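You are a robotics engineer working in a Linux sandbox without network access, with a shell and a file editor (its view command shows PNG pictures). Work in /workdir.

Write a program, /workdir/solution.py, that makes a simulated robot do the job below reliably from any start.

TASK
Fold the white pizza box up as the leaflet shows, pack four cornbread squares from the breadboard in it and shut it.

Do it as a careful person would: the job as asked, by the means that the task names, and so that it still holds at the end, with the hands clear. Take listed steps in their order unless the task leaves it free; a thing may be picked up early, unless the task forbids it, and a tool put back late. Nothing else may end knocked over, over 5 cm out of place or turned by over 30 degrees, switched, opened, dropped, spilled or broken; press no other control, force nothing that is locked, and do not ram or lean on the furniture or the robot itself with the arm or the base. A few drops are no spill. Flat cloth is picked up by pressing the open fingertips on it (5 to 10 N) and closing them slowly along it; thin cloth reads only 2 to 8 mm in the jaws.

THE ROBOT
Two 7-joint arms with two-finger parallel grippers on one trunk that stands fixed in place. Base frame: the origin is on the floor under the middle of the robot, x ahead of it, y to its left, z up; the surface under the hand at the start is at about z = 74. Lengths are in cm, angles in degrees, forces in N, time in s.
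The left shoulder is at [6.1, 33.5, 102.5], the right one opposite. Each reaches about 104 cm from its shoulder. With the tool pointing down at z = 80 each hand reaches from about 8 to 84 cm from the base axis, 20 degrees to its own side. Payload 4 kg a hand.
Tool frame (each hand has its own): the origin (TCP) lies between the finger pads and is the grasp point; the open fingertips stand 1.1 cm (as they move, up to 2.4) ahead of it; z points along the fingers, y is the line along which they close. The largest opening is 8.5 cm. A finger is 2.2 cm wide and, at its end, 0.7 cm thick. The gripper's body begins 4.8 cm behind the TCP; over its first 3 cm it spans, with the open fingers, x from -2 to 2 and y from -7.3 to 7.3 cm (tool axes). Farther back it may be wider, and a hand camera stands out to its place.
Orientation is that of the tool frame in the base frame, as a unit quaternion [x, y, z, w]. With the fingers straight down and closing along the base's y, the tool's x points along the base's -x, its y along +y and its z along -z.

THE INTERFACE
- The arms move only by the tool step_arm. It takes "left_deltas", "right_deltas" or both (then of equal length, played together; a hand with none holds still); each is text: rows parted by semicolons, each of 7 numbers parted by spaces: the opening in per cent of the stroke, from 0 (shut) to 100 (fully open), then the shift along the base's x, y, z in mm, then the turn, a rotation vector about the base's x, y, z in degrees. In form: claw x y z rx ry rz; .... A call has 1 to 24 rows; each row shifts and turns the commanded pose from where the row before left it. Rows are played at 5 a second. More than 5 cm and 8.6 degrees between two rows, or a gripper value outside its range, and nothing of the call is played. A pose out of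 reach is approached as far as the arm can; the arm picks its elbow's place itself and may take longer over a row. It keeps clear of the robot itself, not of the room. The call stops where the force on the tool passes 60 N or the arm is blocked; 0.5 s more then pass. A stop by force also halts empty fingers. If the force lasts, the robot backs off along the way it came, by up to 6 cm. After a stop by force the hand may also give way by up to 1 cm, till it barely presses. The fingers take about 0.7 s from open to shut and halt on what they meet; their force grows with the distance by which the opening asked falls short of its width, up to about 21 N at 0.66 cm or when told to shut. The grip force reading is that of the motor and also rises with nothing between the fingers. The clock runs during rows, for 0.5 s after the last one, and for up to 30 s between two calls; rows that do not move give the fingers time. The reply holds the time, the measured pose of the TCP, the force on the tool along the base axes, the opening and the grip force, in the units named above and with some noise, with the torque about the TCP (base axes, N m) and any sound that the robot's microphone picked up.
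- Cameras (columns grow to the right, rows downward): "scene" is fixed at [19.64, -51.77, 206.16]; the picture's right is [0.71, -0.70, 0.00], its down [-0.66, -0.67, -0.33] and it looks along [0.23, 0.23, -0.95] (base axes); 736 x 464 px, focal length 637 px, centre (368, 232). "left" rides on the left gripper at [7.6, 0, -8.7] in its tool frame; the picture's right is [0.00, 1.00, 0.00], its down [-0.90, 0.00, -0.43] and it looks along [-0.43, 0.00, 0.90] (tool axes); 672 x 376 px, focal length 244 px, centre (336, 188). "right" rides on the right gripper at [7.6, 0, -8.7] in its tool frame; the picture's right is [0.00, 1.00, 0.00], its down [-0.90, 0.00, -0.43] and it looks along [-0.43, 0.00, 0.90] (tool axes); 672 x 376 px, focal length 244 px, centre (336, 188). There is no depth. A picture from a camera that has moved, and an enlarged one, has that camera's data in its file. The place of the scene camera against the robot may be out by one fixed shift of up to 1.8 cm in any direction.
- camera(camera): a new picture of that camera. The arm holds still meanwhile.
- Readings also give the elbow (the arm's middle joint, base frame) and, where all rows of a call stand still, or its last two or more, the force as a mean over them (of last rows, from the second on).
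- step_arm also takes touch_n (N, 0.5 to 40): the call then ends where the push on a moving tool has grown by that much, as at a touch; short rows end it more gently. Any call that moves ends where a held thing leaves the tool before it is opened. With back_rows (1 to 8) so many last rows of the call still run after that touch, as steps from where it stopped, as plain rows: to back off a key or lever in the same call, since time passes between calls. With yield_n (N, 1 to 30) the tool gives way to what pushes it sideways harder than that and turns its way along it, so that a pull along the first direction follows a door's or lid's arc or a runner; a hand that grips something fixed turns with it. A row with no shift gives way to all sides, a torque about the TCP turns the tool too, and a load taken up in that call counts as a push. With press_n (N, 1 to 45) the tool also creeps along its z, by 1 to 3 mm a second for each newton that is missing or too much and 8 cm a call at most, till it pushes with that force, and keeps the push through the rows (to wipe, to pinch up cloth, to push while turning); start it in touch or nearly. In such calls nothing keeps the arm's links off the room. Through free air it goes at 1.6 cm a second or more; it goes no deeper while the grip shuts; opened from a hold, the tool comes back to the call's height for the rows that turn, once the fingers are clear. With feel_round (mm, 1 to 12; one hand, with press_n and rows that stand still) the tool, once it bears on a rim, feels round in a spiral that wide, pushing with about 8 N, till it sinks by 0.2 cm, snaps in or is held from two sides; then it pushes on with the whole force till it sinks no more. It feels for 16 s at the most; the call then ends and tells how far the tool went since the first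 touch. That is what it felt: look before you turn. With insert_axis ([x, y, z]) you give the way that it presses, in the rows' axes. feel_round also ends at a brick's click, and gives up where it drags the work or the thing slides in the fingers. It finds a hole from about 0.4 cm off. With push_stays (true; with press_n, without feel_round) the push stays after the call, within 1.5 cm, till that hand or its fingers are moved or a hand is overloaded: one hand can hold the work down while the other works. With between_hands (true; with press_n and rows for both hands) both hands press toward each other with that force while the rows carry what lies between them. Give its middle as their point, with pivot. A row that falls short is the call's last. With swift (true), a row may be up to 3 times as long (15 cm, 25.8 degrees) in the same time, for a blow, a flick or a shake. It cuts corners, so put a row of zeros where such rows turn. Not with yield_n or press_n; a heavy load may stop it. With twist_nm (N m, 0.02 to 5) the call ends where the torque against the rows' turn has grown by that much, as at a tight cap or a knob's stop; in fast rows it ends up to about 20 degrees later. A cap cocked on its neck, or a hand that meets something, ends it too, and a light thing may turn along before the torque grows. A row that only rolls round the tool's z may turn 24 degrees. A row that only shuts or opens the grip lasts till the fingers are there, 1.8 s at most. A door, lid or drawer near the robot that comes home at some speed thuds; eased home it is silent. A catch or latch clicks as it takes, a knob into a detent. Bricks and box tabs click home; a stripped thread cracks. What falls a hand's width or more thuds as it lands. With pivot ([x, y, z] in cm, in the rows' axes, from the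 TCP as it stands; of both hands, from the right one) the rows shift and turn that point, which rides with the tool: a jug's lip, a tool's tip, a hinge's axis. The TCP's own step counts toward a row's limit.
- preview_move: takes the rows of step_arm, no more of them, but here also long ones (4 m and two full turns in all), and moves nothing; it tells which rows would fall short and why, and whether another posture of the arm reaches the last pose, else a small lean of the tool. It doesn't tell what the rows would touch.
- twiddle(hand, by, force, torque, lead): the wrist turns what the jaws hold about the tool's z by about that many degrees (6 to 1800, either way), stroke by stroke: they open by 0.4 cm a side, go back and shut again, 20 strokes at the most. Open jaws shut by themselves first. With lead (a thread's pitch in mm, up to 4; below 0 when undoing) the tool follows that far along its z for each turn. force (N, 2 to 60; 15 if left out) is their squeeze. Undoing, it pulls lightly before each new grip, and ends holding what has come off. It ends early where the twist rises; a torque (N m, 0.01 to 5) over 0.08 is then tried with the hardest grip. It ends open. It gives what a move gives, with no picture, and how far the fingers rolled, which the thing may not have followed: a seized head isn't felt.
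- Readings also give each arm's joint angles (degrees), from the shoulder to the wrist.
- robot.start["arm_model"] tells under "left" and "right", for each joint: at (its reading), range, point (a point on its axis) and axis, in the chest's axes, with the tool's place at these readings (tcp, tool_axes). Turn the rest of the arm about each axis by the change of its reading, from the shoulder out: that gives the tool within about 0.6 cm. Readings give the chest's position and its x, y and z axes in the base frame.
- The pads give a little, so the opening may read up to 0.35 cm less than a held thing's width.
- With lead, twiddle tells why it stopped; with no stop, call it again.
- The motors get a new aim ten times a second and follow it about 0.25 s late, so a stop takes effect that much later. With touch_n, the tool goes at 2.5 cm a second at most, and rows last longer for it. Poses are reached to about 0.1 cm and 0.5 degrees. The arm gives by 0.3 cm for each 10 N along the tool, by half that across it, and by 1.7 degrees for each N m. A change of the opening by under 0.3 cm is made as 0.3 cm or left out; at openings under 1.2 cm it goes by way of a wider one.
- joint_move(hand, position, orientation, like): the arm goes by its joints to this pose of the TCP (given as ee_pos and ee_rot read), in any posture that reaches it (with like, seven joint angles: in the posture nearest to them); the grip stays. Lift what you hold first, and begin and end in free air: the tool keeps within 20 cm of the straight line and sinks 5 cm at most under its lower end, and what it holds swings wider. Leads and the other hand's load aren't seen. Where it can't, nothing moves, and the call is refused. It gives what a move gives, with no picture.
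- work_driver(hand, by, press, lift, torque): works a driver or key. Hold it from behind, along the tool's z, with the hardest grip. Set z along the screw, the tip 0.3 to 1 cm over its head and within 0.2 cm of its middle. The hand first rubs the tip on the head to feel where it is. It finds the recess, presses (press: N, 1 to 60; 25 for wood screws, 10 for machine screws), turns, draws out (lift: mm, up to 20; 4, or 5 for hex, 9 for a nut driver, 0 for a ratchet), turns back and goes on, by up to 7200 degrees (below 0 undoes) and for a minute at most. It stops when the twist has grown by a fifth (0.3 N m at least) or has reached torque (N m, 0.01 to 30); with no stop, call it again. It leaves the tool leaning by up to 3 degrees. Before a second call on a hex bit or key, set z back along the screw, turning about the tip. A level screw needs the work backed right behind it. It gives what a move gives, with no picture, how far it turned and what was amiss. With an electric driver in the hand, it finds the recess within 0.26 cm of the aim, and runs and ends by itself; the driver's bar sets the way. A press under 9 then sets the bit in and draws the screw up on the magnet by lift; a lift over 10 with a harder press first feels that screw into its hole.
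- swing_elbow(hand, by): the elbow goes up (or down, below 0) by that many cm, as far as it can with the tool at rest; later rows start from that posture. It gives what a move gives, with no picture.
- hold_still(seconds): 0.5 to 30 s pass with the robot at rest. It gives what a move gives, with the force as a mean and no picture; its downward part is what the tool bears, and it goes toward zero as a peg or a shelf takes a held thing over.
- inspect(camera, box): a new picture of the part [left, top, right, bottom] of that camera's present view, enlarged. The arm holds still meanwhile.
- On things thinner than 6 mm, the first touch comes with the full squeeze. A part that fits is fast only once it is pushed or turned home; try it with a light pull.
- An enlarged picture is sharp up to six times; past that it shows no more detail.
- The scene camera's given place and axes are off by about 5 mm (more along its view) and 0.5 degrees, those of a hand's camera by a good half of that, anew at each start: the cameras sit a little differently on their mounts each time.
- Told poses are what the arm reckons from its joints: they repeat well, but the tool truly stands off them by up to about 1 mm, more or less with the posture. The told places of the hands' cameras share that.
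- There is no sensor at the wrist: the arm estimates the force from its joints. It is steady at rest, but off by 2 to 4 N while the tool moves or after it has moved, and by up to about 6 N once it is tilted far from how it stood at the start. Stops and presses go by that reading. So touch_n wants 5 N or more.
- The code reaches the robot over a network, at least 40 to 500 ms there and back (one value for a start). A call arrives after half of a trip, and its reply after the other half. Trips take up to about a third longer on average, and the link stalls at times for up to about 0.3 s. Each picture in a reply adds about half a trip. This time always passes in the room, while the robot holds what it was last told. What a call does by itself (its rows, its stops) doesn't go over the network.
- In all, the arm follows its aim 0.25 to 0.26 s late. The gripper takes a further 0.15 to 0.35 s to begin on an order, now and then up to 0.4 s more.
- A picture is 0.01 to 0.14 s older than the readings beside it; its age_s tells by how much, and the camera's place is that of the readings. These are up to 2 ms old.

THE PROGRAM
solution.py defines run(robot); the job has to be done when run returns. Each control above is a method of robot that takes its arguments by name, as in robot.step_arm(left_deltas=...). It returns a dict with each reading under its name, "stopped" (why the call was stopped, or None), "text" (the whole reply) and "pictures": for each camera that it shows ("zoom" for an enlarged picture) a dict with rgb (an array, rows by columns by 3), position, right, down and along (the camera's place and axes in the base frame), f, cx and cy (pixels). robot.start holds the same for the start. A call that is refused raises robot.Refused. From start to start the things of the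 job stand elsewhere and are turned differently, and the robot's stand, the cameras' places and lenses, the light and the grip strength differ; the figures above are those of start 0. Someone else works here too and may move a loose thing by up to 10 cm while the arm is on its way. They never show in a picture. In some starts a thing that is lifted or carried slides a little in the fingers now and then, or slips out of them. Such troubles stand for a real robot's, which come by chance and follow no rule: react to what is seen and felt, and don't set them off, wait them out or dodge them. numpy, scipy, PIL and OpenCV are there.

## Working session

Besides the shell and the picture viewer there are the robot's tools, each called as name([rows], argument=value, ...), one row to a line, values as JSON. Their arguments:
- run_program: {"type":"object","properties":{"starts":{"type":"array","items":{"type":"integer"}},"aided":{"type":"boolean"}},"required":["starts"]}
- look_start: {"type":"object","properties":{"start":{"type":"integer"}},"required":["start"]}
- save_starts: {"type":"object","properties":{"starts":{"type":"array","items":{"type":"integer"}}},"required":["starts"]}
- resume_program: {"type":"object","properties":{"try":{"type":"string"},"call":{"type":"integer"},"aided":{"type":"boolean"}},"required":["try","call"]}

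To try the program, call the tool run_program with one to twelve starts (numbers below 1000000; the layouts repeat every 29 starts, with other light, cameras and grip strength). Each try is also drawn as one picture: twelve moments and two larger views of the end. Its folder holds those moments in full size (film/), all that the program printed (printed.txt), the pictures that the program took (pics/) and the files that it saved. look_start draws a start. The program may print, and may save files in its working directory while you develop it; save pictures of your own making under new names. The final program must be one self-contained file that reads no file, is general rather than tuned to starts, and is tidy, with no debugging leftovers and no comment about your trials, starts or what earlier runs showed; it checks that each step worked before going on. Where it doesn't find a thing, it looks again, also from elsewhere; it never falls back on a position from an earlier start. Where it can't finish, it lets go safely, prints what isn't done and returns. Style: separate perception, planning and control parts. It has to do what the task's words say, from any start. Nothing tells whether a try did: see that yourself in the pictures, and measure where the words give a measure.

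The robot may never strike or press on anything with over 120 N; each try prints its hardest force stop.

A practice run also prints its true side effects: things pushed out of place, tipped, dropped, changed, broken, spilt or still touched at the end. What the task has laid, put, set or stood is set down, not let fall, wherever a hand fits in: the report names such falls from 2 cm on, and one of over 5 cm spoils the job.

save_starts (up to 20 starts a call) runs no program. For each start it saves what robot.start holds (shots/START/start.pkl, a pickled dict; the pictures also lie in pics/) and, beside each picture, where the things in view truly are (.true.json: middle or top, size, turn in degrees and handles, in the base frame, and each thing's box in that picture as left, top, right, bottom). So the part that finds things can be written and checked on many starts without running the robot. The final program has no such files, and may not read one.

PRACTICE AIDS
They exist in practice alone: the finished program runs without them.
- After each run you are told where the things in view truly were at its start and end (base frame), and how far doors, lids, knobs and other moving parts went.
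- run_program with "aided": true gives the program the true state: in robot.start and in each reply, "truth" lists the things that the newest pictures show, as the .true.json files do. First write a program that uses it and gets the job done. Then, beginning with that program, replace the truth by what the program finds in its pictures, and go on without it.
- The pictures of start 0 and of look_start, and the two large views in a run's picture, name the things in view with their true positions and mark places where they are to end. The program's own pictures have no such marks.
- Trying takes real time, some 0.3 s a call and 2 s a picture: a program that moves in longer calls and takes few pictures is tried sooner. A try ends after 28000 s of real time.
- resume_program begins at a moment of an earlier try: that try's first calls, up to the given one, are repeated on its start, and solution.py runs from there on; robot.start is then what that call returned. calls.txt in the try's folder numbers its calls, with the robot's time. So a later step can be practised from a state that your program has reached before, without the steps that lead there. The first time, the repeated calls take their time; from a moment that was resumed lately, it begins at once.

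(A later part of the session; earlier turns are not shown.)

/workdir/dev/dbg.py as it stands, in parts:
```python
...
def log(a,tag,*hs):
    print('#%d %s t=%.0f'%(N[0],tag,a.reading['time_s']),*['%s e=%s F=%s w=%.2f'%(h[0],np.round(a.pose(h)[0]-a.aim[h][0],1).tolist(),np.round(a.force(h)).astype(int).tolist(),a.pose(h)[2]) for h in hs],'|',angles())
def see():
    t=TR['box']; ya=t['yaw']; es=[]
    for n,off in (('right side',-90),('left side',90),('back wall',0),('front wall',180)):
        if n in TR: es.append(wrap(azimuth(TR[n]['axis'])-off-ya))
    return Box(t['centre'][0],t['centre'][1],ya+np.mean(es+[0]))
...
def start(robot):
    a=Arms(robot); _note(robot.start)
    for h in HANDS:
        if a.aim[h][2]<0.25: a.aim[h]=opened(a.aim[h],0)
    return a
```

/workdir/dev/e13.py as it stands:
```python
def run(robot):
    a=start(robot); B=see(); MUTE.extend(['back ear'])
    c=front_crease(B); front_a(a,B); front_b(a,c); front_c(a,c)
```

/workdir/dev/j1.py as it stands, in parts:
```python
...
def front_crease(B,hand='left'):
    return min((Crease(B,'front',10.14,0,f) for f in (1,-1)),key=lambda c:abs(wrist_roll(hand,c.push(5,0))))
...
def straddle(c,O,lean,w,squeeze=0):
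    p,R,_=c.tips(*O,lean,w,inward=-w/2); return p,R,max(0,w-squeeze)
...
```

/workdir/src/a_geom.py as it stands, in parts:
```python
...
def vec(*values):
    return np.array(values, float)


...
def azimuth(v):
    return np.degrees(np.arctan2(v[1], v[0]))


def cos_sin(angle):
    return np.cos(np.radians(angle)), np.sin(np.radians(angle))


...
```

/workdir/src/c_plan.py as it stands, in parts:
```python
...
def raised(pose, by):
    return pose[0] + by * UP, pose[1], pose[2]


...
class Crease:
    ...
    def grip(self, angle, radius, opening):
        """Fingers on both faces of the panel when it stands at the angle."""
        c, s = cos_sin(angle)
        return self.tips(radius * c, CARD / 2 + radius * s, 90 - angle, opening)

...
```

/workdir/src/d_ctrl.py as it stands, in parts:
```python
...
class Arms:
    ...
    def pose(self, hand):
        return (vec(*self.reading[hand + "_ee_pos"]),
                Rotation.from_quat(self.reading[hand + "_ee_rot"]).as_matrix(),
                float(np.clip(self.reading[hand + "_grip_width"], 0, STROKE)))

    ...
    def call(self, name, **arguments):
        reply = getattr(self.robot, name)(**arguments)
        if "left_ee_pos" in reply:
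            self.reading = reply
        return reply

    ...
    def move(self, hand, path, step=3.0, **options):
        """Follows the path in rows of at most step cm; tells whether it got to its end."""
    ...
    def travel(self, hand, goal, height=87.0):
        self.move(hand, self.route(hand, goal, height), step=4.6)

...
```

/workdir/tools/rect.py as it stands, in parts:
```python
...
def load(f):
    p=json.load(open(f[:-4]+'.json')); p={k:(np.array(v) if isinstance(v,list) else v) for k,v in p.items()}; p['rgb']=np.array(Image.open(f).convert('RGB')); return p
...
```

```bash
cd /workdir && cat src/a_geom.py src/c_plan.py src/d_ctrl.py
```

```text
import itertools

import cv2
import numpy as np
from scipy.optimize import least_squares
from scipy.spatial.transform import Rotation

# ======================================================================================
# Geometry: lengths in cm, angles in degrees
# ======================================================================================
EX, EY, UP = np.eye(3)
TABLE_Z = 74.0


def vec(*values):
    return np.array(values, float)


def unit(v):
    return np.asarray(v, float) / np.linalg.norm(v)


def wrap(angle):
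    return (angle + 180) % 360 - 180


def azimuth(v):
    return np.degrees(np.arctan2(v[1], v[0]))


def cos_sin(angle):
    return np.cos(np.radians(angle)), np.sin(np.radians(angle))


def heading(angle):
    return vec(*cos_sin(angle), 0)


def turn(axis, angle):
    return Rotation.from_rotvec(unit(axis) * np.radians(angle)).as_matrix()


def rotation_vector(R):
    return np.degrees(Rotation.from_matrix(R).as_rotvec())


def axes(z, x):
    """The orientation whose z is the given one and whose x is as near as can be to x."""
    z = unit(z)
    x = unit(x - z * (x @ z))
    return np.column_stack([x, np.cross(z, x), z])


# ======================================================================================
# The box: rigid panels on creases, described as the flat blank lies
# (origin under the middle of the base, x along the front wall, y toward the lid)
# ======================================================================================
CARD = 0.3
SIDE_X, BASE_Y, EAR_Y, WALL = 8.65, 9.16, 8.82, 4.95
LID_Y, WING_X, FLAP_Y, TUCK = 14.05, 8.17, 31.38, 4.23


def both_sides(half):
    return half + [(-x, y) for x, y in reversed(half)]


def make_panels():
    """name: (parent, middle of its crease, direction away from the crease, outline)"""
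    panels = {
        "base": (None, None, None, both_sides([(SIDE_X, -BASE_Y), (SIDE_X, BASE_Y)])),
        "front": ("base", (0, -BASE_Y), -EY, both_sides([(8.8, -14.08), (8.8, -BASE_Y)])),
        "top": ("front", (0, -14.08), -EY, both_sides([(8.45, -14.72), (8.45, -14.08)])),
        "inner": ("top", (0, -14.72), -EY, both_sides([(8.15, -19.3), (8.45, -14.72)])),
        "back": ("base", (0, BASE_Y), EY, both_sides([(8.7, BASE_Y), (8.7, LID_Y)])),
        "lid": ("back", (0, LID_Y), EY, both_sides([(8.3, LID_Y), (8.3, FLAP_Y)])),
        "flap": ("lid", (0, FLAP_Y), EY, both_sides([(7.8, FLAP_Y), (6.6, 35.6)])),
    }
    side = [(SIDE_X, -8.85), (13.6, -8.85), (13.6, 8.85), (SIDE_X, 8.85)]
    ear = [(9.0, EAR_Y), (13.45, EAR_Y), (13.45, 12.7), (12.5, 14.6), (9.0, 14.6)]
    wing = [(WING_X, 14.9), (9.2, 15.15), (10.2, 16.05), (11.2, 17.25), (12.4, 19.5),
            (12.4, 29.4), (WING_X, 31.0)]
    for sx in (1, -1):
        panels["side", sx] = ("base", (sx * SIDE_X, 0), sx * EX, [(sx * x, y) for x, y in side])
        panels["wing", sx] = ("lid", (sx * WING_X, 24), sx * EX, [(sx * x, y) for x, y in wing])
        for sy in (1, -1):
            panels["ear", sx, sy] = (("side", sx), (sx * 11.2, sy * EAR_Y), sy * EY,
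                                     [(sx * x, sy * y) for x, y in ear])
    return panels


PANELS = make_panels()


class Box:
    """Where the box lies on the table and how far each crease is folded."""

    def __init__(self, x, y, yaw, folds=None):
        self.centre, self.yaw, self.folds = vec(x, y, TABLE_Z), yaw, dict(folds or {})
        self.R = turn(UP, yaw)

    def folded(self, folds):
        return Box(*self.centre[:2], self.yaw, {**self.folds, **folds})

    def moved(self, x, y, yaw):
        return Box(x, y, yaw, self.folds)

    def point(self, x, y, z=0.0):
        return self.centre + self.R @ vec(x, y, z)

    def frame(self, panel):
        """(R, t) that takes the flat blank's coordinates on this panel into the room."""
        parent, crease, out, _ = PANELS[panel]
        if parent is None:
            return self.R, self.centre
        R, t = self.frame(parent)
        fold, pivot = turn(np.cross(out, UP), self.folds.get(panel, 0.0)), vec(*crease, CARD / 2)
        return R @ fold, t + R @ (pivot - fold @ pivot)


# ======================================================================================
# Planning: hand poses are (position of the TCP, orientation, opening in cm)
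# ======================================================================================
HANDS = ("left", "right")
SHOULDER = {"left": vec(6.1, 33.5, 102.5), "right": vec(6.1, -33.5, 102.5)}
WRIST = 31.0                 # from the TCP back to the wrist joint
REACH = (26.0, 72.5)         # from shoulder to wrist
STROKE, PAD = 8.5, 0.6
GIVE = vec(0.082, 0.05)      # cm per N by which an upright hand gives sideways and upward
HAND_BALLS = np.array([      # x, y, z, radius in the tool frame
    (0, 0, -1, 1.8), (0, 2.4, -3.5, 2.0), (0, -2.4, -3.5, 2.0), (0, 4.3, -6, 2.3), (0, -4.3, -6, 2.3),
    (0, 0, -7, 3.3), (0, 0, -11, 4.2), (-3.6, 0, -10.2, 2.3), (8, 0, -10, 2.4), (6.5, 2.6, -14.5, 3.0),
    (6.5, -2.6, -14.5, 3.0), (0, 0, -17, 4.8), (0, 0, -24, 5.0), (0, 0, -31, 6.0)])


def tip_length(opening):
    """How far the fingertips stand ahead of the TCP."""
    return np.interp(opening, [0, 2, 3.5, 5.1, 6.5, 7.5, 8.5], [2.4, 2.38, 2.27, 2.05, 1.75, 1.45, 1.1])


def leaning(x, toward=None, angle=0.0):
    """Fingers down with the camera toward x; the hand then leans by angle."""
    R = axes(-UP, x)
    return turn(np.cross(UP, toward), angle) @ R if angle else R


def tips_at(point, R, opening=0.0, x=0.0, y=0.0):
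    """The pose that puts the place (x, y) of the plane of the fingertips on the point."""
    return point - R @ vec(x, y, tip_length(opening)), R, opening


def raised(pose, by):
    return pose[0] + by * UP, pose[1], pose[2]


def opened(pose, opening):
    return pose[0], pose[1], opening


def swing_and_twist(R):
    axis = np.cross(-UP, R[:, 2])
    size = np.linalg.norm(axis)
    swing = axis / size * np.arctan2(size, -R[2, 2]) if size > 1e-6 else np.zeros(3)
    return swing, azimuth(Rotation.from_rotvec(-swing).as_matrix() @ R[:, 0])


def wrist_offset(hand, pose):
    return pose[0] - WRIST * pose[1][:, 2] - SHOULDER[hand]


def wrist_roll(hand, pose):
    """About the angle of the last joint: 0 with the camera away from the shoulder."""
    return wrap(swing_and_twist(pose[1])[1] - azimuth(wrist_offset(hand, pose)))


def reach_margin(hand, poses):
    spans = [np.linalg.norm(wrist_offset(hand, pose)) for pose in poses]
    return min(min(spans) - REACH[0], REACH[1] - max(spans))


def balls(pose):
    return pose[0] + HAND_BALLS[:, :3] @ pose[1].T


def hand_gap(one, other):
    distances = np.linalg.norm(balls(one)[:, None] - balls(other), axis=2)
    return (distances - HAND_BALLS[:, 3] - HAND_BALLS[:, 3:]).min()


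def route(hand, start, roll, goal, height):
    """Up to the height, across with the wrist kept in range, and down to the goal."""
    ends = [raised(pose, max(0, height - pose[0][2])) for pose in (start, goal)]
    (swing0, twist0), (swing1, twist1) = (swing_and_twist(pose[1]) for pose in ends)
    wrist0, wrist1 = (wrist_offset(hand, pose) for pose in ends)
    twist0 = azimuth(wrist0) + roll + wrap(wrist_roll(hand, ends[0]) - roll)
    twist1 = azimuth(wrist1) + wrist_roll(hand, ends[1])
    swept = abs(twist1 - twist0) + np.degrees(np.linalg.norm(swing1 - swing0))
    count = int(np.ceil(max(np.linalg.norm(ends[1][0] - ends[0][0]) / 4.2, swept / 8, 1)))
    path = [ends[0]]
    for u in np.linspace(0, 1, count + 1)[1:]:
        R = Rotation.from_rotvec(swing0 + u * (swing1 - swing0)).as_matrix()
        R = R @ axes(-UP, heading(twist0 + u * (twist1 - twist0)))
        wrist = wrist0 + u * (wrist1 - wrist0)
        least = min(34.0, (1 - u) * np.hypot(*wrist0[:2]) + u * np.hypot(*wrist1[:2]))
        wrist[:2] *= max(1.0, least / np.hypot(*wrist[:2]))
        position = SHOULDER[hand] + wrist + WRIST * R[:, 2]
        position[2] = (1 - u) * ends[0][0][2] + u * ends[1][0][2]
        path.append((position, R, goal[2]))
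    return path + [goal]


def rest_pose(hand):
    return vec(38, 22 if hand == "left" else -50, 100), leaning(EX), 0.0


def holding_pose(box, x, y, toward, angle):
    """Shut fingertips on the flat card at (x, y), the hand leaning with its camera on top."""
    return tips_at(box.point(x, y, CARD), leaning(-toward, toward, angle), x=-0.9)


class Crease:
    """A crease that lies flat on the table, seen in section: u runs outward, z upward."""

    def __init__(self, box, panel, length, along=0.0, flip=1):
        _, middle, out, _ = PANELS[panel]
        self.out = box.R @ out
        self.axis = flip * np.cross(UP, self.out)
        self.origin = box.point(*middle) + along * np.cross(UP, self.out)
        self.length = length

    def tips(self, u, z, lean=0.0, opening=0.0, inward=0.0):
        """Fingertips at (u, z), the hand leaning outward; inward picks a place across the tips."""
        R = leaning(self.axis, self.out, lean)
        return tips_at(self.origin + u * self.out + z * UP, R, opening,
                       y=-inward * np.sign(R[:, 1] @ self.out))

    def push(self, u, z, lean=0.0):
        """The inner edge of the shut fingertips at (u, z)."""
        return self.tips(u, z, lean, inward=PAD)

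    def grip(self, angle, radius, opening):
        """Fingers on both faces of the panel when it stands at the angle."""
        c, s = cos_sin(angle)
        return self.tips(radius * c, CARD / 2 + radius * s, 90 - angle, opening)

    def on_edge(self, angle, thrust, spring):
        """A finger that bears on the free edge with the thrust and carries it against its spring."""
        c, s = cos_sin(angle)
        force = thrust * vec(c, s) + spring * vec(s, -c)
        place = vec(self.length * c + 0.1 * s, CARD / 2 + self.length * s - 0.1 * c)
        return self.push(*(place - GIVE * force))


def nearer_flip(hand, make):
    """Of the two ways round for the hand, the one that rolls the wrist less."""
    return min((make(1), make(-1)), key=lambda pose: abs(wrist_roll(hand, pose)))


def lift_options(box, panel, length, places, far_x):
    """Ways for the right hand to lift a flat panel while the left holds the blank, best first."""
    _, middle, out, _ = PANELS[panel]
    across = np.cross(UP, out)
    options = []
    for along, flip in itertools.product(places, (1, -1)):
        crease = Crease(box, panel, length, along, flip)
        work = [crease.push(length + 1, 0), crease.push(length + 1, 5), crease.push(length / 2, length)]
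        if max(abs(wrist_roll("right", pose)) for pose in work) > 155:
            continue
        parts = balls(work[0])
        room = min(reach_margin("right", work),
                   far_x - (parts[:, 0] + HAND_BALLS[:, 3] - 0.25 * (parts[:, 2] - TABLE_Z)).max())
        for back, aside, swing, angle in itertools.product((7, 9, 11), (-3, 0, 3), range(-60, 61, 10), (30, 38, 46)):
            spot = vec(*middle, 0) - back * out + (along + aside) * across
            toward = heading(azimuth(SHOULDER["left"] - box.point(*spot)) + swing)
            hold = holding_pose(box, *spot[:2], toward, angle)
            margin = min(room, reach_margin("left", [hold, raised(hold, 8)]))
            if margin > 0:
                gap = min(hand_gap(hold, pose) for pose in work)
                cost = 0.3 * abs(aside) + 0.04 * angle + 0.05 * abs(along) + 0.2 * back
                options.append((min(margin, 2) + min(gap, 5) - cost, gap, margin, crease, hold, (along, back, aside)))
    return sorted(options, key=lambda option: -option[0])


# ======================================================================================
# Control
# ======================================================================================
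class Trouble(Exception):
    """A step did not go as it should."""


class Arms:
    """Plays paths of poses on the robot and keeps track of what it was last told."""

    def __init__(self, robot):
        self.robot, self.reading = robot, robot.start
        self.aim = {hand: self.pose(hand) for hand in HANDS}
        self.clicks = 0

    def pose(self, hand):
        return (vec(*self.reading[hand + "_ee_pos"]),
                Rotation.from_quat(self.reading[hand + "_ee_rot"]).as_matrix(),
                float(np.clip(self.reading[hand + "_grip_width"], 0, STROKE)))

    def force(self, hand):
        return vec(*self.reading[hand + "_ft_force"])

    def call(self, name, **arguments):
        reply = getattr(self.robot, name)(**arguments)
        if "left_ee_pos" in reply:
            self.reading = reply
        return reply

    @staticmethod
    def row(start, end):
        numbers = (100 * end[2] / STROKE, *(10 * (end[0] - start[0])), *rotation_vector(end[1] @ start[1].T))
        return " ".join("%.4f" % number for number in numbers)

    def rows(self, start, path):
        return "; ".join(self.row(a, b) for a, b in zip([start] + path, path))

    def move(self, hand, path, step=3.0, **options):
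        """Follows the path in rows of at most step cm; tells whether it got to its end."""
        fine, last = [], self.aim[hand]
        for pose in path:
            shift, spin = pose[0] - last[0], rotation_vector(pose[1] @ last[1].T)
            count = int(np.ceil(max(np.linalg.norm(shift) / step, np.linalg.norm(spin) / 8.3, 1) - 1e-6))
            fine += [(last[0] + u * shift, Rotation.from_rotvec(np.radians(u * spin)).as_matrix() @ last[1], pose[2])
                     for u in np.linspace(0, 1, count + 1)[1:]]
            last = pose
        for first in range(0, len(fine), 24):
            part = fine[first:first + 24]
            reply = self.call("step_arm", **{hand + "_deltas": self.rows(self.aim[hand], part)}, **options)
            self.aim[hand] = part[-1]
            self.clicks += "click" in reply["text"]
            short = "out of reach" in reply["text"]
            if reply["stopped"] or short:
                self.aim[hand] = opened(self.pose(hand), part[-1][2])
                if short or "touch_n" not in options:
                    raise Trouble("the %s hand was stopped (%s)" % (hand, reply["stopped"] or "out of reach"))
                return False
        return True

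    def grip(self, hand, opening):
        self.move(hand, [opened(self.aim[hand], opening)])

    def route(self, hand, goal, height=87.0):
        roll = self.reading[hand + "_joint angles"][6] * (-1 if hand == "left" else 1)
        return route(hand, self.aim[hand], roll, goal, height)

    def travel(self, hand, goal, height=87.0):
        self.move(hand, self.route(hand, goal, height), step=4.6)

    def rest(self, hand):
        self.travel(hand, rest_pose(hand))
```

```bash
cd /workdir && cat dev/dbg.py dev/j1.py dev/e10.py dev/e13.py
```

```text
N=[0]; TR={}; MUTE=[]
_call=Arms.call
def _extra(r): return [l[:230] for l in r['text'].split('\n') if l.strip() and not l.startswith(('left_','right_','chest','time_s')) and 'joints allow' not in l]
def _note(r):
    TR.clear(); sq=[]
    for t in r.get('truth') or []:
        n=t['name'].replace('white pizza box','').strip() or 'box'
        if n=='cornbread square': sq.append(t)
        else: TR[n]=t
    TR['sq']=sq
def _dcall(s,name,**k):
    r=_call(s,name,**k); N[0]+=1
    if name!='preview_move': _note(r)
    if name=='step_arm':
        e=_extra(r)
        if e: print('   #%d'%N[0],*e)
    return r
Arms.call=_dcall
def angles():
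    b=TR.get('box')
    return ('(%s %s %s %s t%s) '%(*b['centre'],b['yaw'],b['tilt']) if b else '')+' '.join(''.join(w[0] for w in n.split())+'=%.1f'%t['now'] for n,t in sorted(TR.items()) if 'now' in t and abs(t['now'])>0.35 and not any(k in n for k in MUTE))
def log(a,tag,*hs):
    print('#%d %s t=%.0f'%(N[0],tag,a.reading['time_s']),*['%s e=%s F=%s w=%.2f'%(h[0],np.round(a.pose(h)[0]-a.aim[h][0],1).tolist(),np.round(a.force(h)).astype(int).tolist(),a.pose(h)[2]) for h in hs],'|',angles())
def see():
    t=TR['box']; ya=t['yaw']; es=[]
    for n,off in (('right side',-90),('left side',90),('back wall',0),('front wall',180)):
        if n in TR: es.append(wrap(azimuth(TR[n]['axis'])-off-ya))
    return Box(t['centre'][0],t['centre'][1],ya+np.mean(es+[0]))
def proj(p,X):
    d=np.asarray(X)-p['position']; z=d@p['along']
    return np.stack([p['cx']+p['f']*(d@p['right'])/z,p['cy']+p['f']*(d@p['down'])/z],-1)
def watch(a,B,ys=(-15,33)):
    p=a.call('camera',camera='scene')['pictures']['scene']
    uv=proj(p,np.array([B.point(x,y,0) for x in (-11,11) for y in ys]))
    lo=np.clip(uv.min(0),0,[735,463]); hi=np.clip(uv.max(0),0,[735,463])
    a.call('inspect',camera='scene',box=[int(v) for v in (*lo,*hi)]); print('   seen',len(TR)-1,[n for n in TR if 'now' not in TR[n]])
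def start(robot):
    a=Arms(robot); _note(robot.start)
    for h in HANDS:
        if a.aim[h][2]<0.25: a.aim[h]=opened(a.aim[h],0)
    return a
def tip(pose): return pose[0]+pose[1][:,2]*tip_length(pose[2])
def shifted(pose,by): return pose[0]+by,pose[1],pose[2]
def press(a,hand,hold,force,bias=vec(0,0,0)):
    a.travel(hand,raised(hold,2.5)); a.move(hand,[raised(hold,0.5)],step=1)
    zero=a.force(hand); z=hold[1][:,2]; C=0.11*np.eye(3)-0.05*np.outer(z,z)
    aim=hold
    for part in (0.3,0.65,1,1):
        want=part*(force*UP-bias); got=a.force(hand)-zero if part>0.3 else 0
        aim=shifted(aim,-C@(want-got)); a.move(hand,[aim],step=0.4)
        0 and print('   press',np.round(a.force(hand)-zero).tolist(),np.round(tip(a.pose(hand))-tip(hold),2).tolist(),np.round(aim[0]-hold[0],2).tolist())
    log(a,'held',hand)
def unpress(a,hand):
    here=opened(a.pose(hand),0)
    a.move(hand,[raised(here,0.1),raised(here,0.6)],step=0.4); a.move(hand,[raised(here,8)])
def find_edge(a,hand,c,preload):
    L=c.length
    a.travel(hand,c.push(L+1.5,2.5)); a.move(hand,[c.push(L+1.5,0.6)],step=2)
    u=L-preload; a.move(hand,[c.push(L+1.5,-0.25),c.push(u,-0.25)],step=0.25)
    for _ in range(3):
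        log(a,'edge',hand); bent=(tip(a.pose(hand))-tip(a.aim[hand]))@c.out
        if bent>preload-0.15: break
        u-=preload-bent+0.1; a.move(hand,[c.push(u,-0.25)],step=0.25)
    print('   shift %.2f bent %.2f'%(u+bent-L,bent)); c.origin=c.origin+np.clip(u+bent-L,-0.8,0.8)*c.out
    return bent/GIVE[0]
def edge_lift(a,hand,c,top,preload=1.4):
    L=c.length; P=find_edge(a,hand,c,preload)
    a.move(hand,[c.on_edge(t,P,min(4.4,t/6)) for t in np.arange(0,top+1,3)]); log(a,'lifted',hand)
    a.move(hand,[c.on_edge(top-35*u,P*(1-u),4.4*(1-u)) for u in np.linspace(0,1,8)]+[c.push(L+1,L+2)],step=1); log(a,'released')
def raise_side(a,B,sx,places,far_x):
    o=lift_options(B,('side',sx),WALL,places,far_x)[0]; print(o[1:3],o[5]); c,hold=o[3:5]
    a.rest('right'); press(a,'left',hold,32,7*c.out); edge_lift(a,'right',c,87); unpress(a,'left'); a.rest('left')
    assert TR['right side' if sx>0 else 'left side']['now']>30
def wall_crease(hand,B,sx,along,angles):
    cs=[Crease(B,('side',sx),WALL,along,f) for f in (1,-1)]
    return min(cs,key=lambda c:max(abs(wrist_roll(hand,c.grip(t,2,0))) for t in angles))
def take_wall(a,hand,c,r=2.3):
    a.travel(hand,c.tips(1.6,7,0,6.5)); a.move(hand,[c.tips(1.6,1.5,0,6.5)],step=1.5)
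    a.move(hand,[c.tips(u,1.5,0,w) for u,w in zip(np.linspace(1.6,0,9),np.linspace(6.5,0,9))]+[c.tips(0,1.5,0,0)]*2); log(a,'pinched',hand)
    a.grip(hand,1.3); a.move(hand,[c.grip(90,r,1.3)]); a.grip(hand,0); log(a,'regrip',hand)
def carry(a,hand,A,Z):
    p,R,g=a.aim[hand]; lp=A.R.T@(p-A.centre); lR=A.R.T@R
    n=int(np.ceil(max(np.linalg.norm(Z.centre-A.centre)/1.5,abs(wrap(Z.yaw-A.yaw))/4,1))); pts=[]
    for u in np.linspace(0,1,n+1)[1:]:
        K=Box(*(A.centre+(Z.centre-A.centre)*u)[:2],A.yaw+wrap(Z.yaw-A.yaw)*u); pts.append((K.point(*lp),K.R@lR,g))
    a.move(hand,pts); log(a,'carried',hand)
def overfold(a,hand,c,top,r=2.3):
    a.move(hand,[c.grip(t,r,0) for t in np.linspace(90,top,9)]); a.call('hold_still',seconds=6); log(a,'over',hand)
    a.move(hand,[c.grip(t,r,0) for t in np.linspace(top,85,9)]); a.grip(hand,2.5); a.move(hand,[c.grip(85,8,2.5)],step=1.5); log(a,'free')
def ear_pose(B,sx,sy,angle,z,opening,flip,wall=90,r=3.6):
    R,t=B.folded({('side',sx):wall,('ear',sx,sy):angle}).frame(('ear',sx,sy))
    return tips_at(R@vec(sx*(SIDE_X+z),sy*(EAR_Y+r),CARD/2)+t,R@axes(-sx*EX,flip*EY),opening)
def fold_ear(a,hand,B,sx,sy,top=142):
    flip=min((1,-1),key=lambda f:abs(wrist_roll(hand,ear_pose(B,sx,sy,top/2,3,0,f))))
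    E=lambda angle,z,w,wall=90: ear_pose(B,sx,sy,angle,z,w,flip,wall)
    a.travel(hand,E(0,7,3.5,84)); a.move(hand,[E(0,2.7,3.5,84)],step=1.5); a.grip(hand,0); log(a,'ear grip',hand)
    a.move(hand,[E(0,2.7,0)]+[E(t,2.7,0) for t in np.linspace(0,top,19)]); a.call('hold_still',seconds=6); log(a,'ear over',hand)
    a.move(hand,[E(t,2.7,0) for t in np.linspace(top,top-56,8)]); a.grip(hand,2.5); a.move(hand,[E(top-56,8,2.5)],step=1.5); log(a,'ear free')
def base_hold(B,hand):
    s=-1 if hand=='left' else 1
    return holding_pose(B,0,3*s,B.R@EY*s,35)

def front_point(a1,bend,r):
    """(u,z) on the outer face of the inner wall, and its outward normal."""
    d=lambda t: vec(*cos_sin(t))
    n=d(a1+bend-90)
    return vec(0,0.15)+4.92*d(a1)+0.64*d(a1+bend/2)+r*d(a1+bend)+0.15*n,n
def front_crease(B,hand='left'):
    return min((Crease(B,'front',10.14,0,f) for f in (1,-1)),key=lambda c:abs(wrist_roll(hand,c.push(5,0))))
def front_start(a,c,top=24,preload=0.75,hand='left'):
    P=find_edge(a,hand,c,preload); L=c.length
    pts=[c.on_edge(t,P,min(2,t/10)) for t in np.arange(0,top+1,1.5)]
    for k in range(0,len(pts),6): a.move(hand,pts[k:k+6]); log(a,'lifting',hand)
    a.call('hold_still',seconds=4); log(a,'held',hand)
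    a.move(hand,[c.on_edge(top*(1-0.6*u),P*(1-u),0) for u in np.linspace(0,1,8)]+[c.push(L+1.5,3)],step=1); log(a,'released')
def front_raise(a,c,top=90,preload=0.75,hand='left'):
    P=find_edge(a,hand,c,preload); L=c.length
    pts=[c.on_edge(t,P+t/20,min(2,t/10)) for t in np.arange(0,top+1,2)]
    for k in range(0,len(pts),8): a.move(hand,pts[k:k+8]); log(a,'lifting %d'%(2*k+14),hand)
    a.call('hold_still',seconds=4); log(a,'held',hand)
    a.move(hand,[c.on_edge(top*(1-0.4*u),(P+top/20)*(1-u),0) for u in np.linspace(0,1,8)]+[c.push(L+1.5,11)],step=1); log(a,'released')
def front_a(a,B,top=87,hand='left'):
    c=min((Crease(B,'top',5.22,0,f) for f in (1,-1)),key=lambda c:abs(wrist_roll(hand,c.push(5,0))))
    P=find_edge(a,hand,c,0.8); L=c.length
    pts=[c.on_edge(t,np.interp(t,[6,24,60,90],[P,16,18,20]),min(3.5,t/9)) for t in np.arange(0,top+1,3)]
    for k in range(0,len(pts),10): a.move(hand,pts[k:k+10]); log(a,'lifting %d'%(3*k+27),hand)
    a.call('hold_still',seconds=4); log(a,'held',hand)
    a.move(hand,[c.on_edge(top-35*u,18*(1-u),3.5*(1-u)) for u in np.linspace(0,1,8)]+[c.push(L+1.5,L+2)],step=1); log(a,'released')
def front_b(a,c,top=58,hand='left'):
    a.travel(hand,c.tips(7.0,7,0,6.0)); a.move(hand,[c.tips(7.0,1.7,0,6.0)],step=1.5)
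    a.move(hand,[c.tips(u,1.7,0,w) for u,w in zip(np.linspace(7,5.4,9),np.linspace(6.0,0,9))]+[c.tips(5.4,1.7,0,0)]*2); log(a,'pinched',hand)
    def G(a1,w=0):
        p,n=front_point(a1,90-a1,2.1); return c.tips(*(p-0.15*n),0,w)
    a.grip(hand,1.3); a.move(hand,[G(0,1.3)]); a.grip(hand,0); log(a,'regrip',hand)
    a.move(hand,[G(t) for t in np.linspace(0,top,12)]); a.call('hold_still',seconds=5); log(a,'raised',hand)
    a.move(hand,[G(t) for t in np.linspace(top,38,5)]); a.grip(hand,4.5); a.move(hand,[raised(a.aim[hand],4)],step=1.5); log(a,'free')
def straddle(c,O,lean,w,squeeze=0):
    p,R,_=c.tips(*O,lean,w,inward=-w/2); return p,R,max(0,w-squeeze)
def front_c(a,c,hand='left'):
    a.travel(hand,straddle(c,(8,6),50,8.5),92); a.move(hand,[straddle(c,(7,2.0),50,8.5),straddle(c,(3.9,2.0),50,8.5)],step=1); log(a,'under',hand)
    pts=[]
    for t in np.linspace(30,90,11):
        cc,s=cos_sin(t); pts.append(straddle(c,vec(4.3*cc+0.15*s,0.15+4.3*s-0.15*cc)+GIVE*5*vec(-s,cc),np.interp(t,[30,50,90],[50,55,70]),8.5))
    a.move(hand,pts); log(a,'up',hand); O=vec(-0.2,4.45)
    a.move(hand,[straddle(c,O,70,w) for w in np.repeat(np.linspace(8.1,5.2,8),2)]); log(a,'closed',hand)
    pts=[]
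    for bend in np.arange(30,181,5):
        I,n=front_point(90,bend,np.interp(bend,[130,180],[3.6,2.7])); O=vec(0.15,np.interp(bend,[40,90,120,145],[4.45,3.9,2.9,2.37]))
        d=I-O; pts.append(straddle(c,O-vec(0.25,np.interp(bend,[40,80,140,170],[0,0.25,0.2,0])),max(0,azimuth(vec(-d[0],d[1]))),np.linalg.norm(d),0.2))
    for k in range(0,len(pts),6): a.move(hand,[p for p in pts[k:k+6] for _ in (0,1)]); log(a,'roll %d'%(55+5*k),hand)
    a.grip(hand,0); a.call('hold_still',seconds=2); log(a,'squeezed',hand)
    a.grip(hand,3); a.move(hand,[raised(a.aim[hand],5)],step=1.5); log(a,'free')
def run(robot):
    a=start(robot); B=see(); edge=24
    a.rest('left'); a.rest('right'); watch(a,B)
    raise_side(a,B,1,(-3.5,0,3.5),edge+59); B=see()
    W=Box(edge+21,-20,180)
    c=wall_crease('right',W,1,0,(90,138)); flip=np.sign(c.axis@np.cross(UP,c.out))
    take_wall(a,'right',Crease(B,('side',1),WALL,0,flip)); carry(a,'right',B,W); overfold(a,'right',c,138)
    B=see(); raise_side(a,B,-1,(0,),edge+59); B=see()
    c=wall_crease('right',B,-1,4,(90,138)); take_wall(a,'right',c); overfold(a,'right',c,138)
    a.rest('right'); watch(a,B); B=see()
    for h,o,sy in (('right','left',1),('left','right',-1)):
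        hold=base_hold(B,o); press(a,o,hold,12)
        for sx in (1,-1): fold_ear(a,h,B,sx,sy)
        a.rest(h); unpress(a,o); a.rest(o); watch(a,B); B=see()
def run(robot):
    a=start(robot); B=see(); MUTE.extend(['back ear'])
    c=front_crease(B); front_a(a,B); front_b(a,c); front_c(a,c)
```

```bash
cd /workdir && cat runs/024_start1/printed.txt | cut -c1-260; ls runs/024_start1 runs/024_start1/film; ls shots/1 shots/1/* | head -30
```

```text
#3 edge t=318 l e=[0.1, 0.8, 0.2] F=[-2, 14, 9] w=0.00 | (44.9 -19.8 74.1 180.0 t0) iw=0.4 lfe=83.5 ls=80.7 rfe=81.8 rs=70.9
   shift 0.06 bent 0.86
#4 lifting 27 t=320 l e=[0.1, 1.1, -0.1] F=[-1, 17, 2] w=0.00 | (44.9 -19.8 74.1 180.0 t0) iw=13.0 lfe=83.5 ls=80.7 rfe=81.8 rs=70.9 wt=12.7
#5 lifting 57 t=323 l e=[0.1, 0.4, 0.5] F=[-2, 10, 10] w=0.00 | (44.9 -19.9 74.1 180.0 t0) iw=58.1 lfe=83.5 ls=80.7 rfe=81.8 rs=70.9 wt=8.6
#6 lifting 87 t=326 l e=[0.1, 0.1, 0.1] F=[-1, 3, 0] w=0.00 | (44.9 -19.9 74.1 180.0 t0) fw=0.5 iw=86.7 lfe=83.5 ls=80.7 rfe=81.8 rs=70.9 wt=10.3
#7 held t=330 l e=[0.1, 0.1, 0.1] F=[-1, 3, 0] w=0.00 | (44.8 -19.9 74.1 180.0 t0) fw=0.5 iw=87.4 lfe=83.5 ls=80.7 rfe=81.8 rs=70.9 wt=10.3
#8 released t=333 | (44.8 -19.8 74.1 180.0 t0) fw=0.8 iw=48.7 lfe=83.5 ls=80.7 rfe=81.8 rs=70.9 wt=1.2
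#11 pinched t=339 l e=[0.0, 0.2, -0.1] F=[-2, 6, 2] w=0.32 | (44.8 -19.8 74.1 180.0 t0) fw=0.8 iw=82.4 lfe=83.5 ls=80.7 rfe=81.8 rs=70.9 wt=7.1
#14 regrip t=343 l e=[-0.0, 0.1, -0.0] F=[-1, 2, -1] w=0.32 | (44.8 -19.8 74.1 180.0 t0) fw=7.9 iw=75.9 lfe=83.5 ls=80.7 rfe=81.8 rs=70.9 wt=6.6
#16 raised t=352 l e=[-0.0, -0.1, -0.1] F=[-1, -1, -10] w=0.28 | (44.8 -19.7 74.3 180.0 t1) bw=0.7 fw=62.1 iw=28.3 lfe=83.5 ls=80.7 rfe=81.8 rs=70.9 wt=-0.7
#19 free t=356 | (44.8 -19.6 74.1 180.0 t0) fw=33.1 iw=44.2 lfe=83.5 ls=80.7 rfe=81.8 rs=70.9
#21 under t=362 l e=[-0.0, -0.1, -0.1] F=[-3, 1, 1] w=8.48 | (44.8 -19.6 74.1 180.0 t0) fw=33.1 iw=44.2 lfe=83.5 ls=80.7 rfe=81.8 rs=70.9
#22 up t=364 l e=[0.0, 0.2, -0.0] F=[-4, 8, 1] w=8.50 | (44.8 -19.6 74.1 180.0 t0) fw=93.3 iw=44.2 lfe=108.8 ls=79.2 rfe=98.9 rs=69.9
#23 closed t=368 l e=[0.0, 0.1, 0.1] F=[-4, 2, 1] w=5.28 | (44.8 -19.6 74.1 180.0 t0) fw=94.8 iw=44.2 lfe=115.7 ls=76.6 rfe=103.4 rs=69.6
#24 roll 55 t=371 l e=[0.0, 0.0, 0.1] F=[-1, 5, 2] w=4.72 | (44.8 -19.6 74.1 180.0 t0) fw=95.3 iw=51.4 lfe=117.2 ls=75.9 rfe=104.6 rs=69.4 wt=1.6
#25 roll 85 t=375 l e=[0.1, 0.0, 0.6] F=[-3, 5, 12] w=4.64 | (44.8 -19.6 74.1 180.0 t0) fw=96.2 iw=65.9 lfe=117.5 ls=73.3 rfe=113.9 rs=73.2 wt=8.6
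#26 roll 115 t=378 l e=[0.1, -0.2, 1.9] F=[-6, 10, 29] w=4.60 | (44.8 -19.6 74.1 180.0 t0) fw=96.3 iw=71.1 lfe=119.2 ls=74.5 rfe=116.9 rs=75.2 wt=9.2
#27 roll 145 t=381 l e=[0.1, -0.8, 2.6] F=[-7, 7, 38] w=4.68 | (44.8 -19.6 74.1 180.0 t0) fw=95.5 iw=77.7 lfe=120.5 ls=76.8 rfe=118.4 rs=77.1 wt=7.9
#28 roll 175 t=384 l e=[0.1, -0.1, 0.5] F=[1, 1, 8] w=3.76 | (44.8 -19.6 74.1 180.0 t0) fw=89.4 iw=82.9 lfe=91.1 ls=77.7 rfe=105.7 rs=76.0 wt=4.9
#29 roll 205 t=386 l e=[0.1, -0.1, 0.5] F=[1, 0, 8] w=3.72 | (44.8 -19.6 74.1 180.0 t0) fw=88.6 iw=83.6 lfe=90.0 ls=77.7 rfe=104.8 rs=76.1 wt=4.9
#31 squeezed t=394 l e=[0.1, -0.1, 0.5] F=[1, 0, 8] w=3.72 | (44.8 -19.6 74.1 180.0 t0) fw=88.4 iw=84.2 lfe=89.7 ls=77.7 rfe=104.6 rs=76.4 wt=4.8
   #33 stopped in row 3 (left hand): the held thing left the tool; the commanded pose is now the measured one
Traceback (most recent call last):
  File "solution.py", line 510, in run
    c=front_crease(B); front_a(a,B); front_b(a,c); front_c(a,c)
                                                   ~~~~~~~^^^^^
  File "solution.py", line 507, in front_c
    a.grip(hand,3); a.move(hand,[raised(a.aim[hand],5)],step=1.5); log(a,'free')
                    ~~~~~~^^^^^^^^^^^^^^^^^^^^^^^^^^^^^^^^^^^^^^^
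  File "solution.py", line 338, in move
    raise Trouble("the %s hand was stopped (%s)" % (hand, reply["stopped"] or "out of reach"))
<run_path>.Trouble: the left hand was stopped (stopped in row 3 (left hand): the held thing left the tool; the commanded pose is now the measured one)
runs/024_start1:
calls.txt
film
film.png
printed.txt
solution.py

runs/024_start1/film:
00_309s.png
01_309s.png
02_326s.png
03_326s.png
04_343s.png
05_343s.png
06_362s.png
07_362s.png
08_381s.png
09_381s.png
10_398s.png
11_398s.png
shots/1/start.pkl

shots/1:
pics
start.pkl

shots/1/pics:
000_left.json
000_left.png
000_left.true.json
000_right.json
000_right.png
000_right.true.json
000_scene.json
000_scene.png
000_scene.true.json
```

View /workdir/start0/pics/000_scene.png

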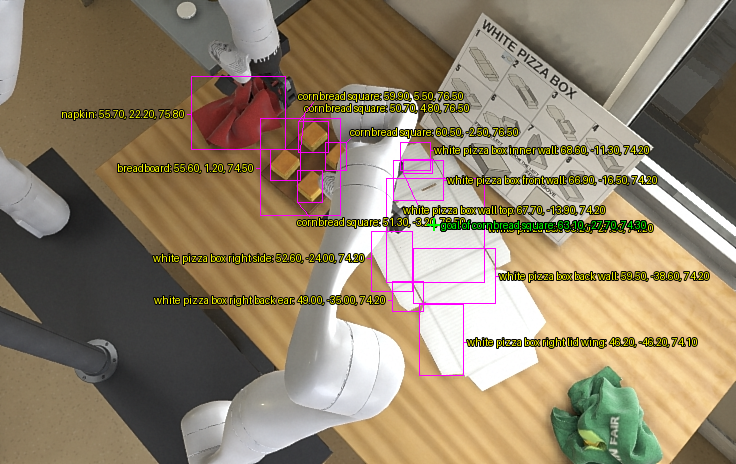

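View /workdir/runs/024_start1/film.png

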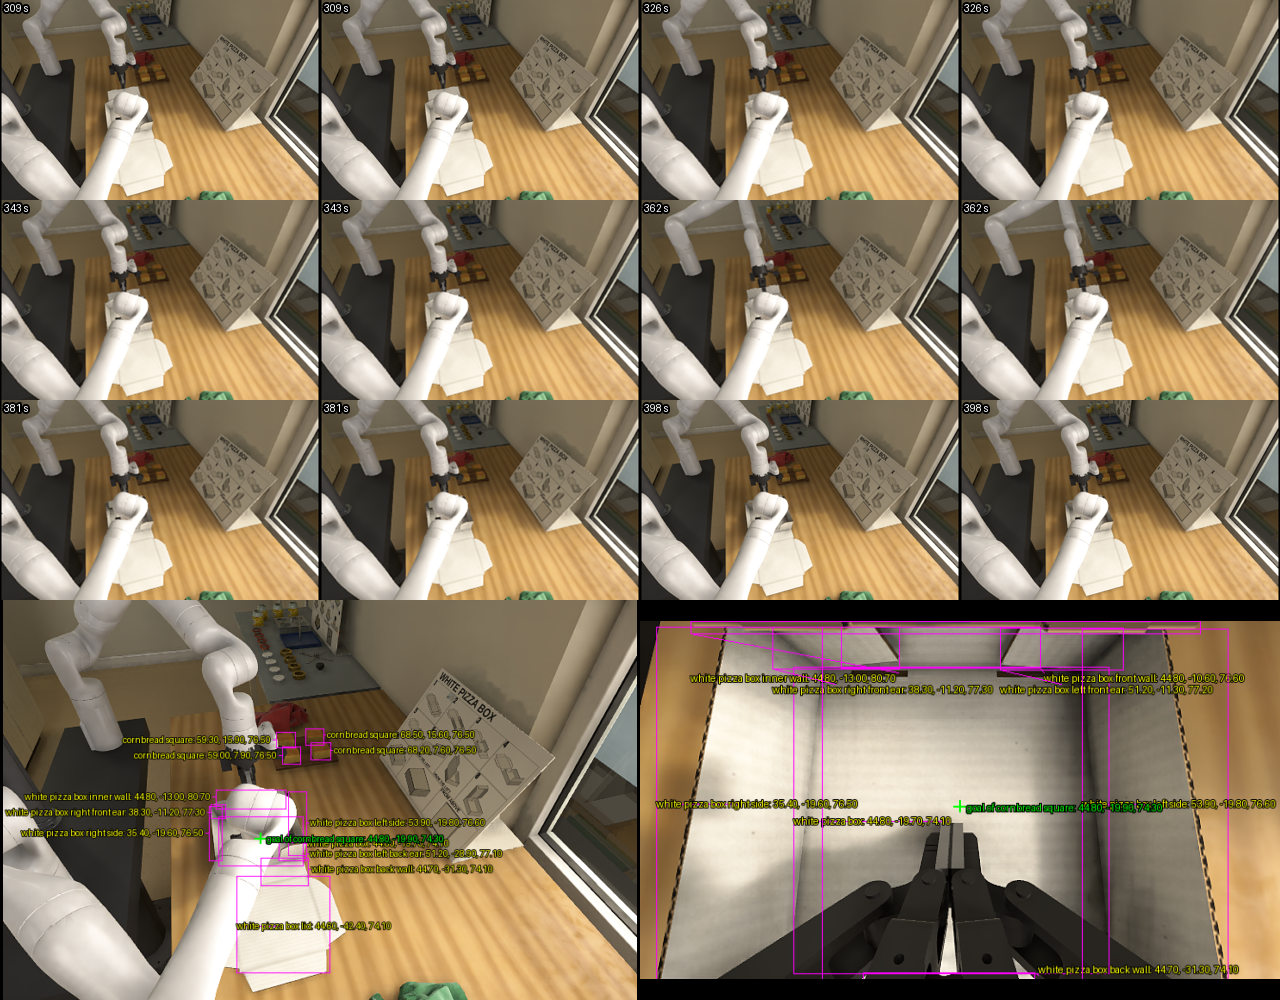

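```bash
cd /workdir && python3 -c "
import json
d=json.load(open('shots/1/pics/000_scene.true.json'))
for t in d if isinstance(d,list) else d.get('things',d): print(t)
" | cut -c1-420; ls pics work; tail -5 runs/024_start1/calls.txt | cut -c1-200
```

```text
{'name': 'white pizza box', 'centre': [60.8, -18.3, 74.1], 'size': [17.3, 18.3, 0.3], 'yaw': 166.0, 'tilt': 0, 'foot_top_z': [74.0, 74.3], 'box': [327, 226, 414, 288]}
{'name': 'cornbread square', 'centre': [68.2, 7.6, 76.5], 'size': [4.6, 5.2, 3.0], 'yaw': 90.0, 'tilt': 0, 'foot_top_z': [75.0, 78.0], 'box': [357, 165, 380, 185]}
{'name': 'white pizza box inside', 'top': [60.7, -18.4, 74.3], 'size': [14.6, 14.6], 'yaw': 166.0}
{'name': 'cornbread square', 'centre': [59.3, 15.9, 76.5], 'size': [4.6, 5.2, 3.0], 'yaw': 91.0, 'tilt': 0, 'foot_top_z': [75.0, 78.0], 'box': [319, 153, 339, 173]}
{'name': 'cornbread square', 'centre': [59.0, 7.9, 76.5], 'size': [4.6, 5.2, 3.0], 'yaw': 87.0, 'tilt': 0, 'foot_top_z': [75.0, 78.0], 'box': [322, 170, 345, 190]}
{'name': 'cornbread square', 'centre': [68.5, 15.6, 76.5], 'size': [4.6, 5.2, 3.0], 'yaw': 85.0, 'tilt': 0, 'foot_top_z': [75.0, 78.0], 'box': [351, 149, 372, 168]}
{'name': 'white pizza box right side', 'centre': [50.0, -15.6, 74.1], 'moves': 'turns', 'axis': [0.24, 0.97, 0.0], 'pivot': [52.4, -16.2, 74.1], 'now': 0.0, 'shut_open': [90.0, 0.0], 'box': [303, 229, 330, 288]}
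{'name': 'white pizza box right back ear', 'centre': [47.2, -26.8, 74.1], 'handles': [[47.1, -28.9, 74.1]], 'moves': 'turns', 'axis': [-0.97, 0.24, 0.0], 'pivot': [47.8, -24.1, 74.1], 'now': 0.0, 'shut_open': [90.0, 0.0], 'box': [303, 287, 326, 311]}
{'name': 'white pizza box back wall', 'centre': [57.9, -29.5, 74.1], 'moves': 'turns', 'axis': [-0.97, 0.24, 0.0], 'pivot': [58.5, -27.2, 74.1], 'now': -0.0, 'shut_open': [90.0, 0.0], 'box': [327, 286, 416, 309]}
{'name': 'white pizza box right front ear', 'centre': [52.9, -4.2, 74.1], 'handles': [[53.8, -2.1, 74.1]], 'moves': 'turns', 'axis': [0.97, -0.24, 0.0], 'pivot': [52.1, -7.0, 74.1], 'now': -0.0, 'shut_open': [90.0, 0.0], 'box': [309, 212, 329, 229]}
{'name': 'white pizza box front wall', 'centre': [63.6, -7.0, 74.1], 'moves': 'turns', 'axis': [0.97, -0.24, 0.0], 'pivot': [63.0, -9.4, 74.1], 'now': -0.0, 'shut_open': [90.0, 0.0], 'box': [329, 213, 405, 228]}
{'name': 'white pizza box right lid wing', 'centre': [45.3, -38.2, 74.1], 'handles': [[43.7, -38.9, 74.1]], 'moves': 'turns', 'axis': [0.24, 0.97, 0.0], 'pivot': [47.3, -38.3, 74.1], 'now': 0.0, 'shut_open': [90.0, 0.0], 'box': [302, 310, 329, 388]}
{'name': 'napkin', 'centre': [60.7, 32.2, 75.8], 'corners': [[48.8, 28.3, 75.5], [70.3, 28.4, 74.1], [69.5, 37.9, 74.8], [49.6, 41.0, 74.1]], 'top_z': 80.1, 'own_corners': [[64.8, 34.4, 74.1], [70.3, 28.4, 74.1], [62.2, 23.3, 74.1], [49.6, 41.0, 74.1]], 'lies_open': 0.29, 'box': [275, 117, 355, 156]}
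{'name': 'white pizza box wall top', 'centre': [64.3, -4.3, 74.1], 'moves': 'turns', 'axis': [0.97, -0.24, 0.0], 'pivot': [64.2, -4.6, 74.1], 'now': -0.0, 'shut_open': [90.0, 0.0], 'box': [331, 211, 401, 214]}
{'name': 'white pizza box left side', 'centre': [71.5, -21.0, 74.1], 'moves': 'turns', 'axis': [-0.24, -0.97, 0.0], 'pivot': [69.2, -20.4, 74.1], 'now': 0.0, 'shut_open': [90.0, 0.0], 'box': [405, 227, 437, 286]}
{'name': 'white pizza box lid', 'centre': [55.2, -40.3, 74.1], 'moves': 'turns', 'axis': [-0.97, 0.24, 0.0], 'pivot': [57.3, -31.9, 74.1], 'now': 0.0, 'shut_open': [90.0, 0.0], 'box': [325, 306, 426, 392]}
pics:

work:
a.png
b.png
scenes0.png
scenes1.png
scenes2.png
161 385.5 s step_arm
162 391.1 s step_arm
163 393.7 s hold_still
164 396.0 s step_arm
165 397.5 s step_arm
```

```bash
cd /workdir && python3 - <<'E'
s=open('dev/j1.py').read()
i=s.index('def front_start'); j=s.index('def front_a')
s=s[:i]+s[j:]
i=s.index('def front_c(')
s=s[:i]+'''def roll_point(wall,bend,r):
    d=lambda t: vec(*cos_sin(t))
    top=np.interp(bend,[44,90,180],[0,11,90])
    return vec(0,0.15)+4.92*d(wall)+0.64*d(wall+top)+r*d(wall+bend)+0.15*d(wall+bend-90)
def wall_point(wall,r):
    cc,s=cos_sin(wall); return vec(r*cc+0.15*s,0.15+r*s-0.15*cc)
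def front_c(a,c,hand='left'):
    a.travel(hand,straddle(c,(8,6),50,8.5),92); a.move(hand,[straddle(c,(7,2.0),50,8.5),straddle(c,(3.9,2.0),50,8.5)],step=1); log(a,'under',hand)
    a.move(hand,[straddle(c,wall_point(t,4.3),np.interp(t,[30,50,76],[50,55,68]),8.5) for t in np.linspace(30,76,9)]); log(a,'up',hand)
    O=wall_point(76,4.3)
    a.move(hand,[straddle(c,O,68,w) for w in np.repeat(np.linspace(8.1,5.3,8),2)]); log(a,'closed',hand)
    pts=[]; bends=np.arange(45,181,5)
    for bend in bends:
        wall=np.interp(bend,[45,90,130,180],[76,84,86,89])
        I=roll_point(wall,bend,np.interp(bend,[45,90,180],[3.8,2.7,2.7])); O=wall_point(wall,np.interp(bend,[45,90,120,145,180],[4.3,3.8,2.9,2.3,2.2]))
        d=I-O; pts.append(straddle(c,O-vec(0,np.interp(bend,[45,90,130,170],[0,0.4,0.3,0])),max(0,azimuth(vec(-d[0],d[1]))),np.linalg.norm(d),0.25))
    for k in range(0,len(pts),4): a.move(hand,[p for p in pts[k:k+4] for _ in (0,1)]); log(a,'roll %d'%bends[k+3],hand)
    a.grip(hand,0); a.call('hold_still',seconds=2); log(a,'squeezed',hand)
    a.grip(hand,a.pose(hand)[2]+2); a.move(hand,[raised(a.aim[hand],5)],step=1.5); log(a,'free')
'''
open('dev/j1.py','w').write(s)
open('dev/e13.py','w').write('''def run(robot):
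    a=start(robot); B=see(); MUTE.extend(['back ear'])
    c=front_crease(B); front_c(a,c)
''')
E
./mk src/a_geom.py src/c_plan.py src/d_ctrl.py dev/dbg.py dev/j1.py dev/e13.py; sed -n 148,154p runs/024_start1/calls.txt
```

```text
148 351.5 s hold_still
149 353.1 s step_arm
150 355.3 s step_arm
151 356.5 s step_arm
152 359.3 s step_arm
153 361.7 s step_arm
154 364.4 s step_arm
```

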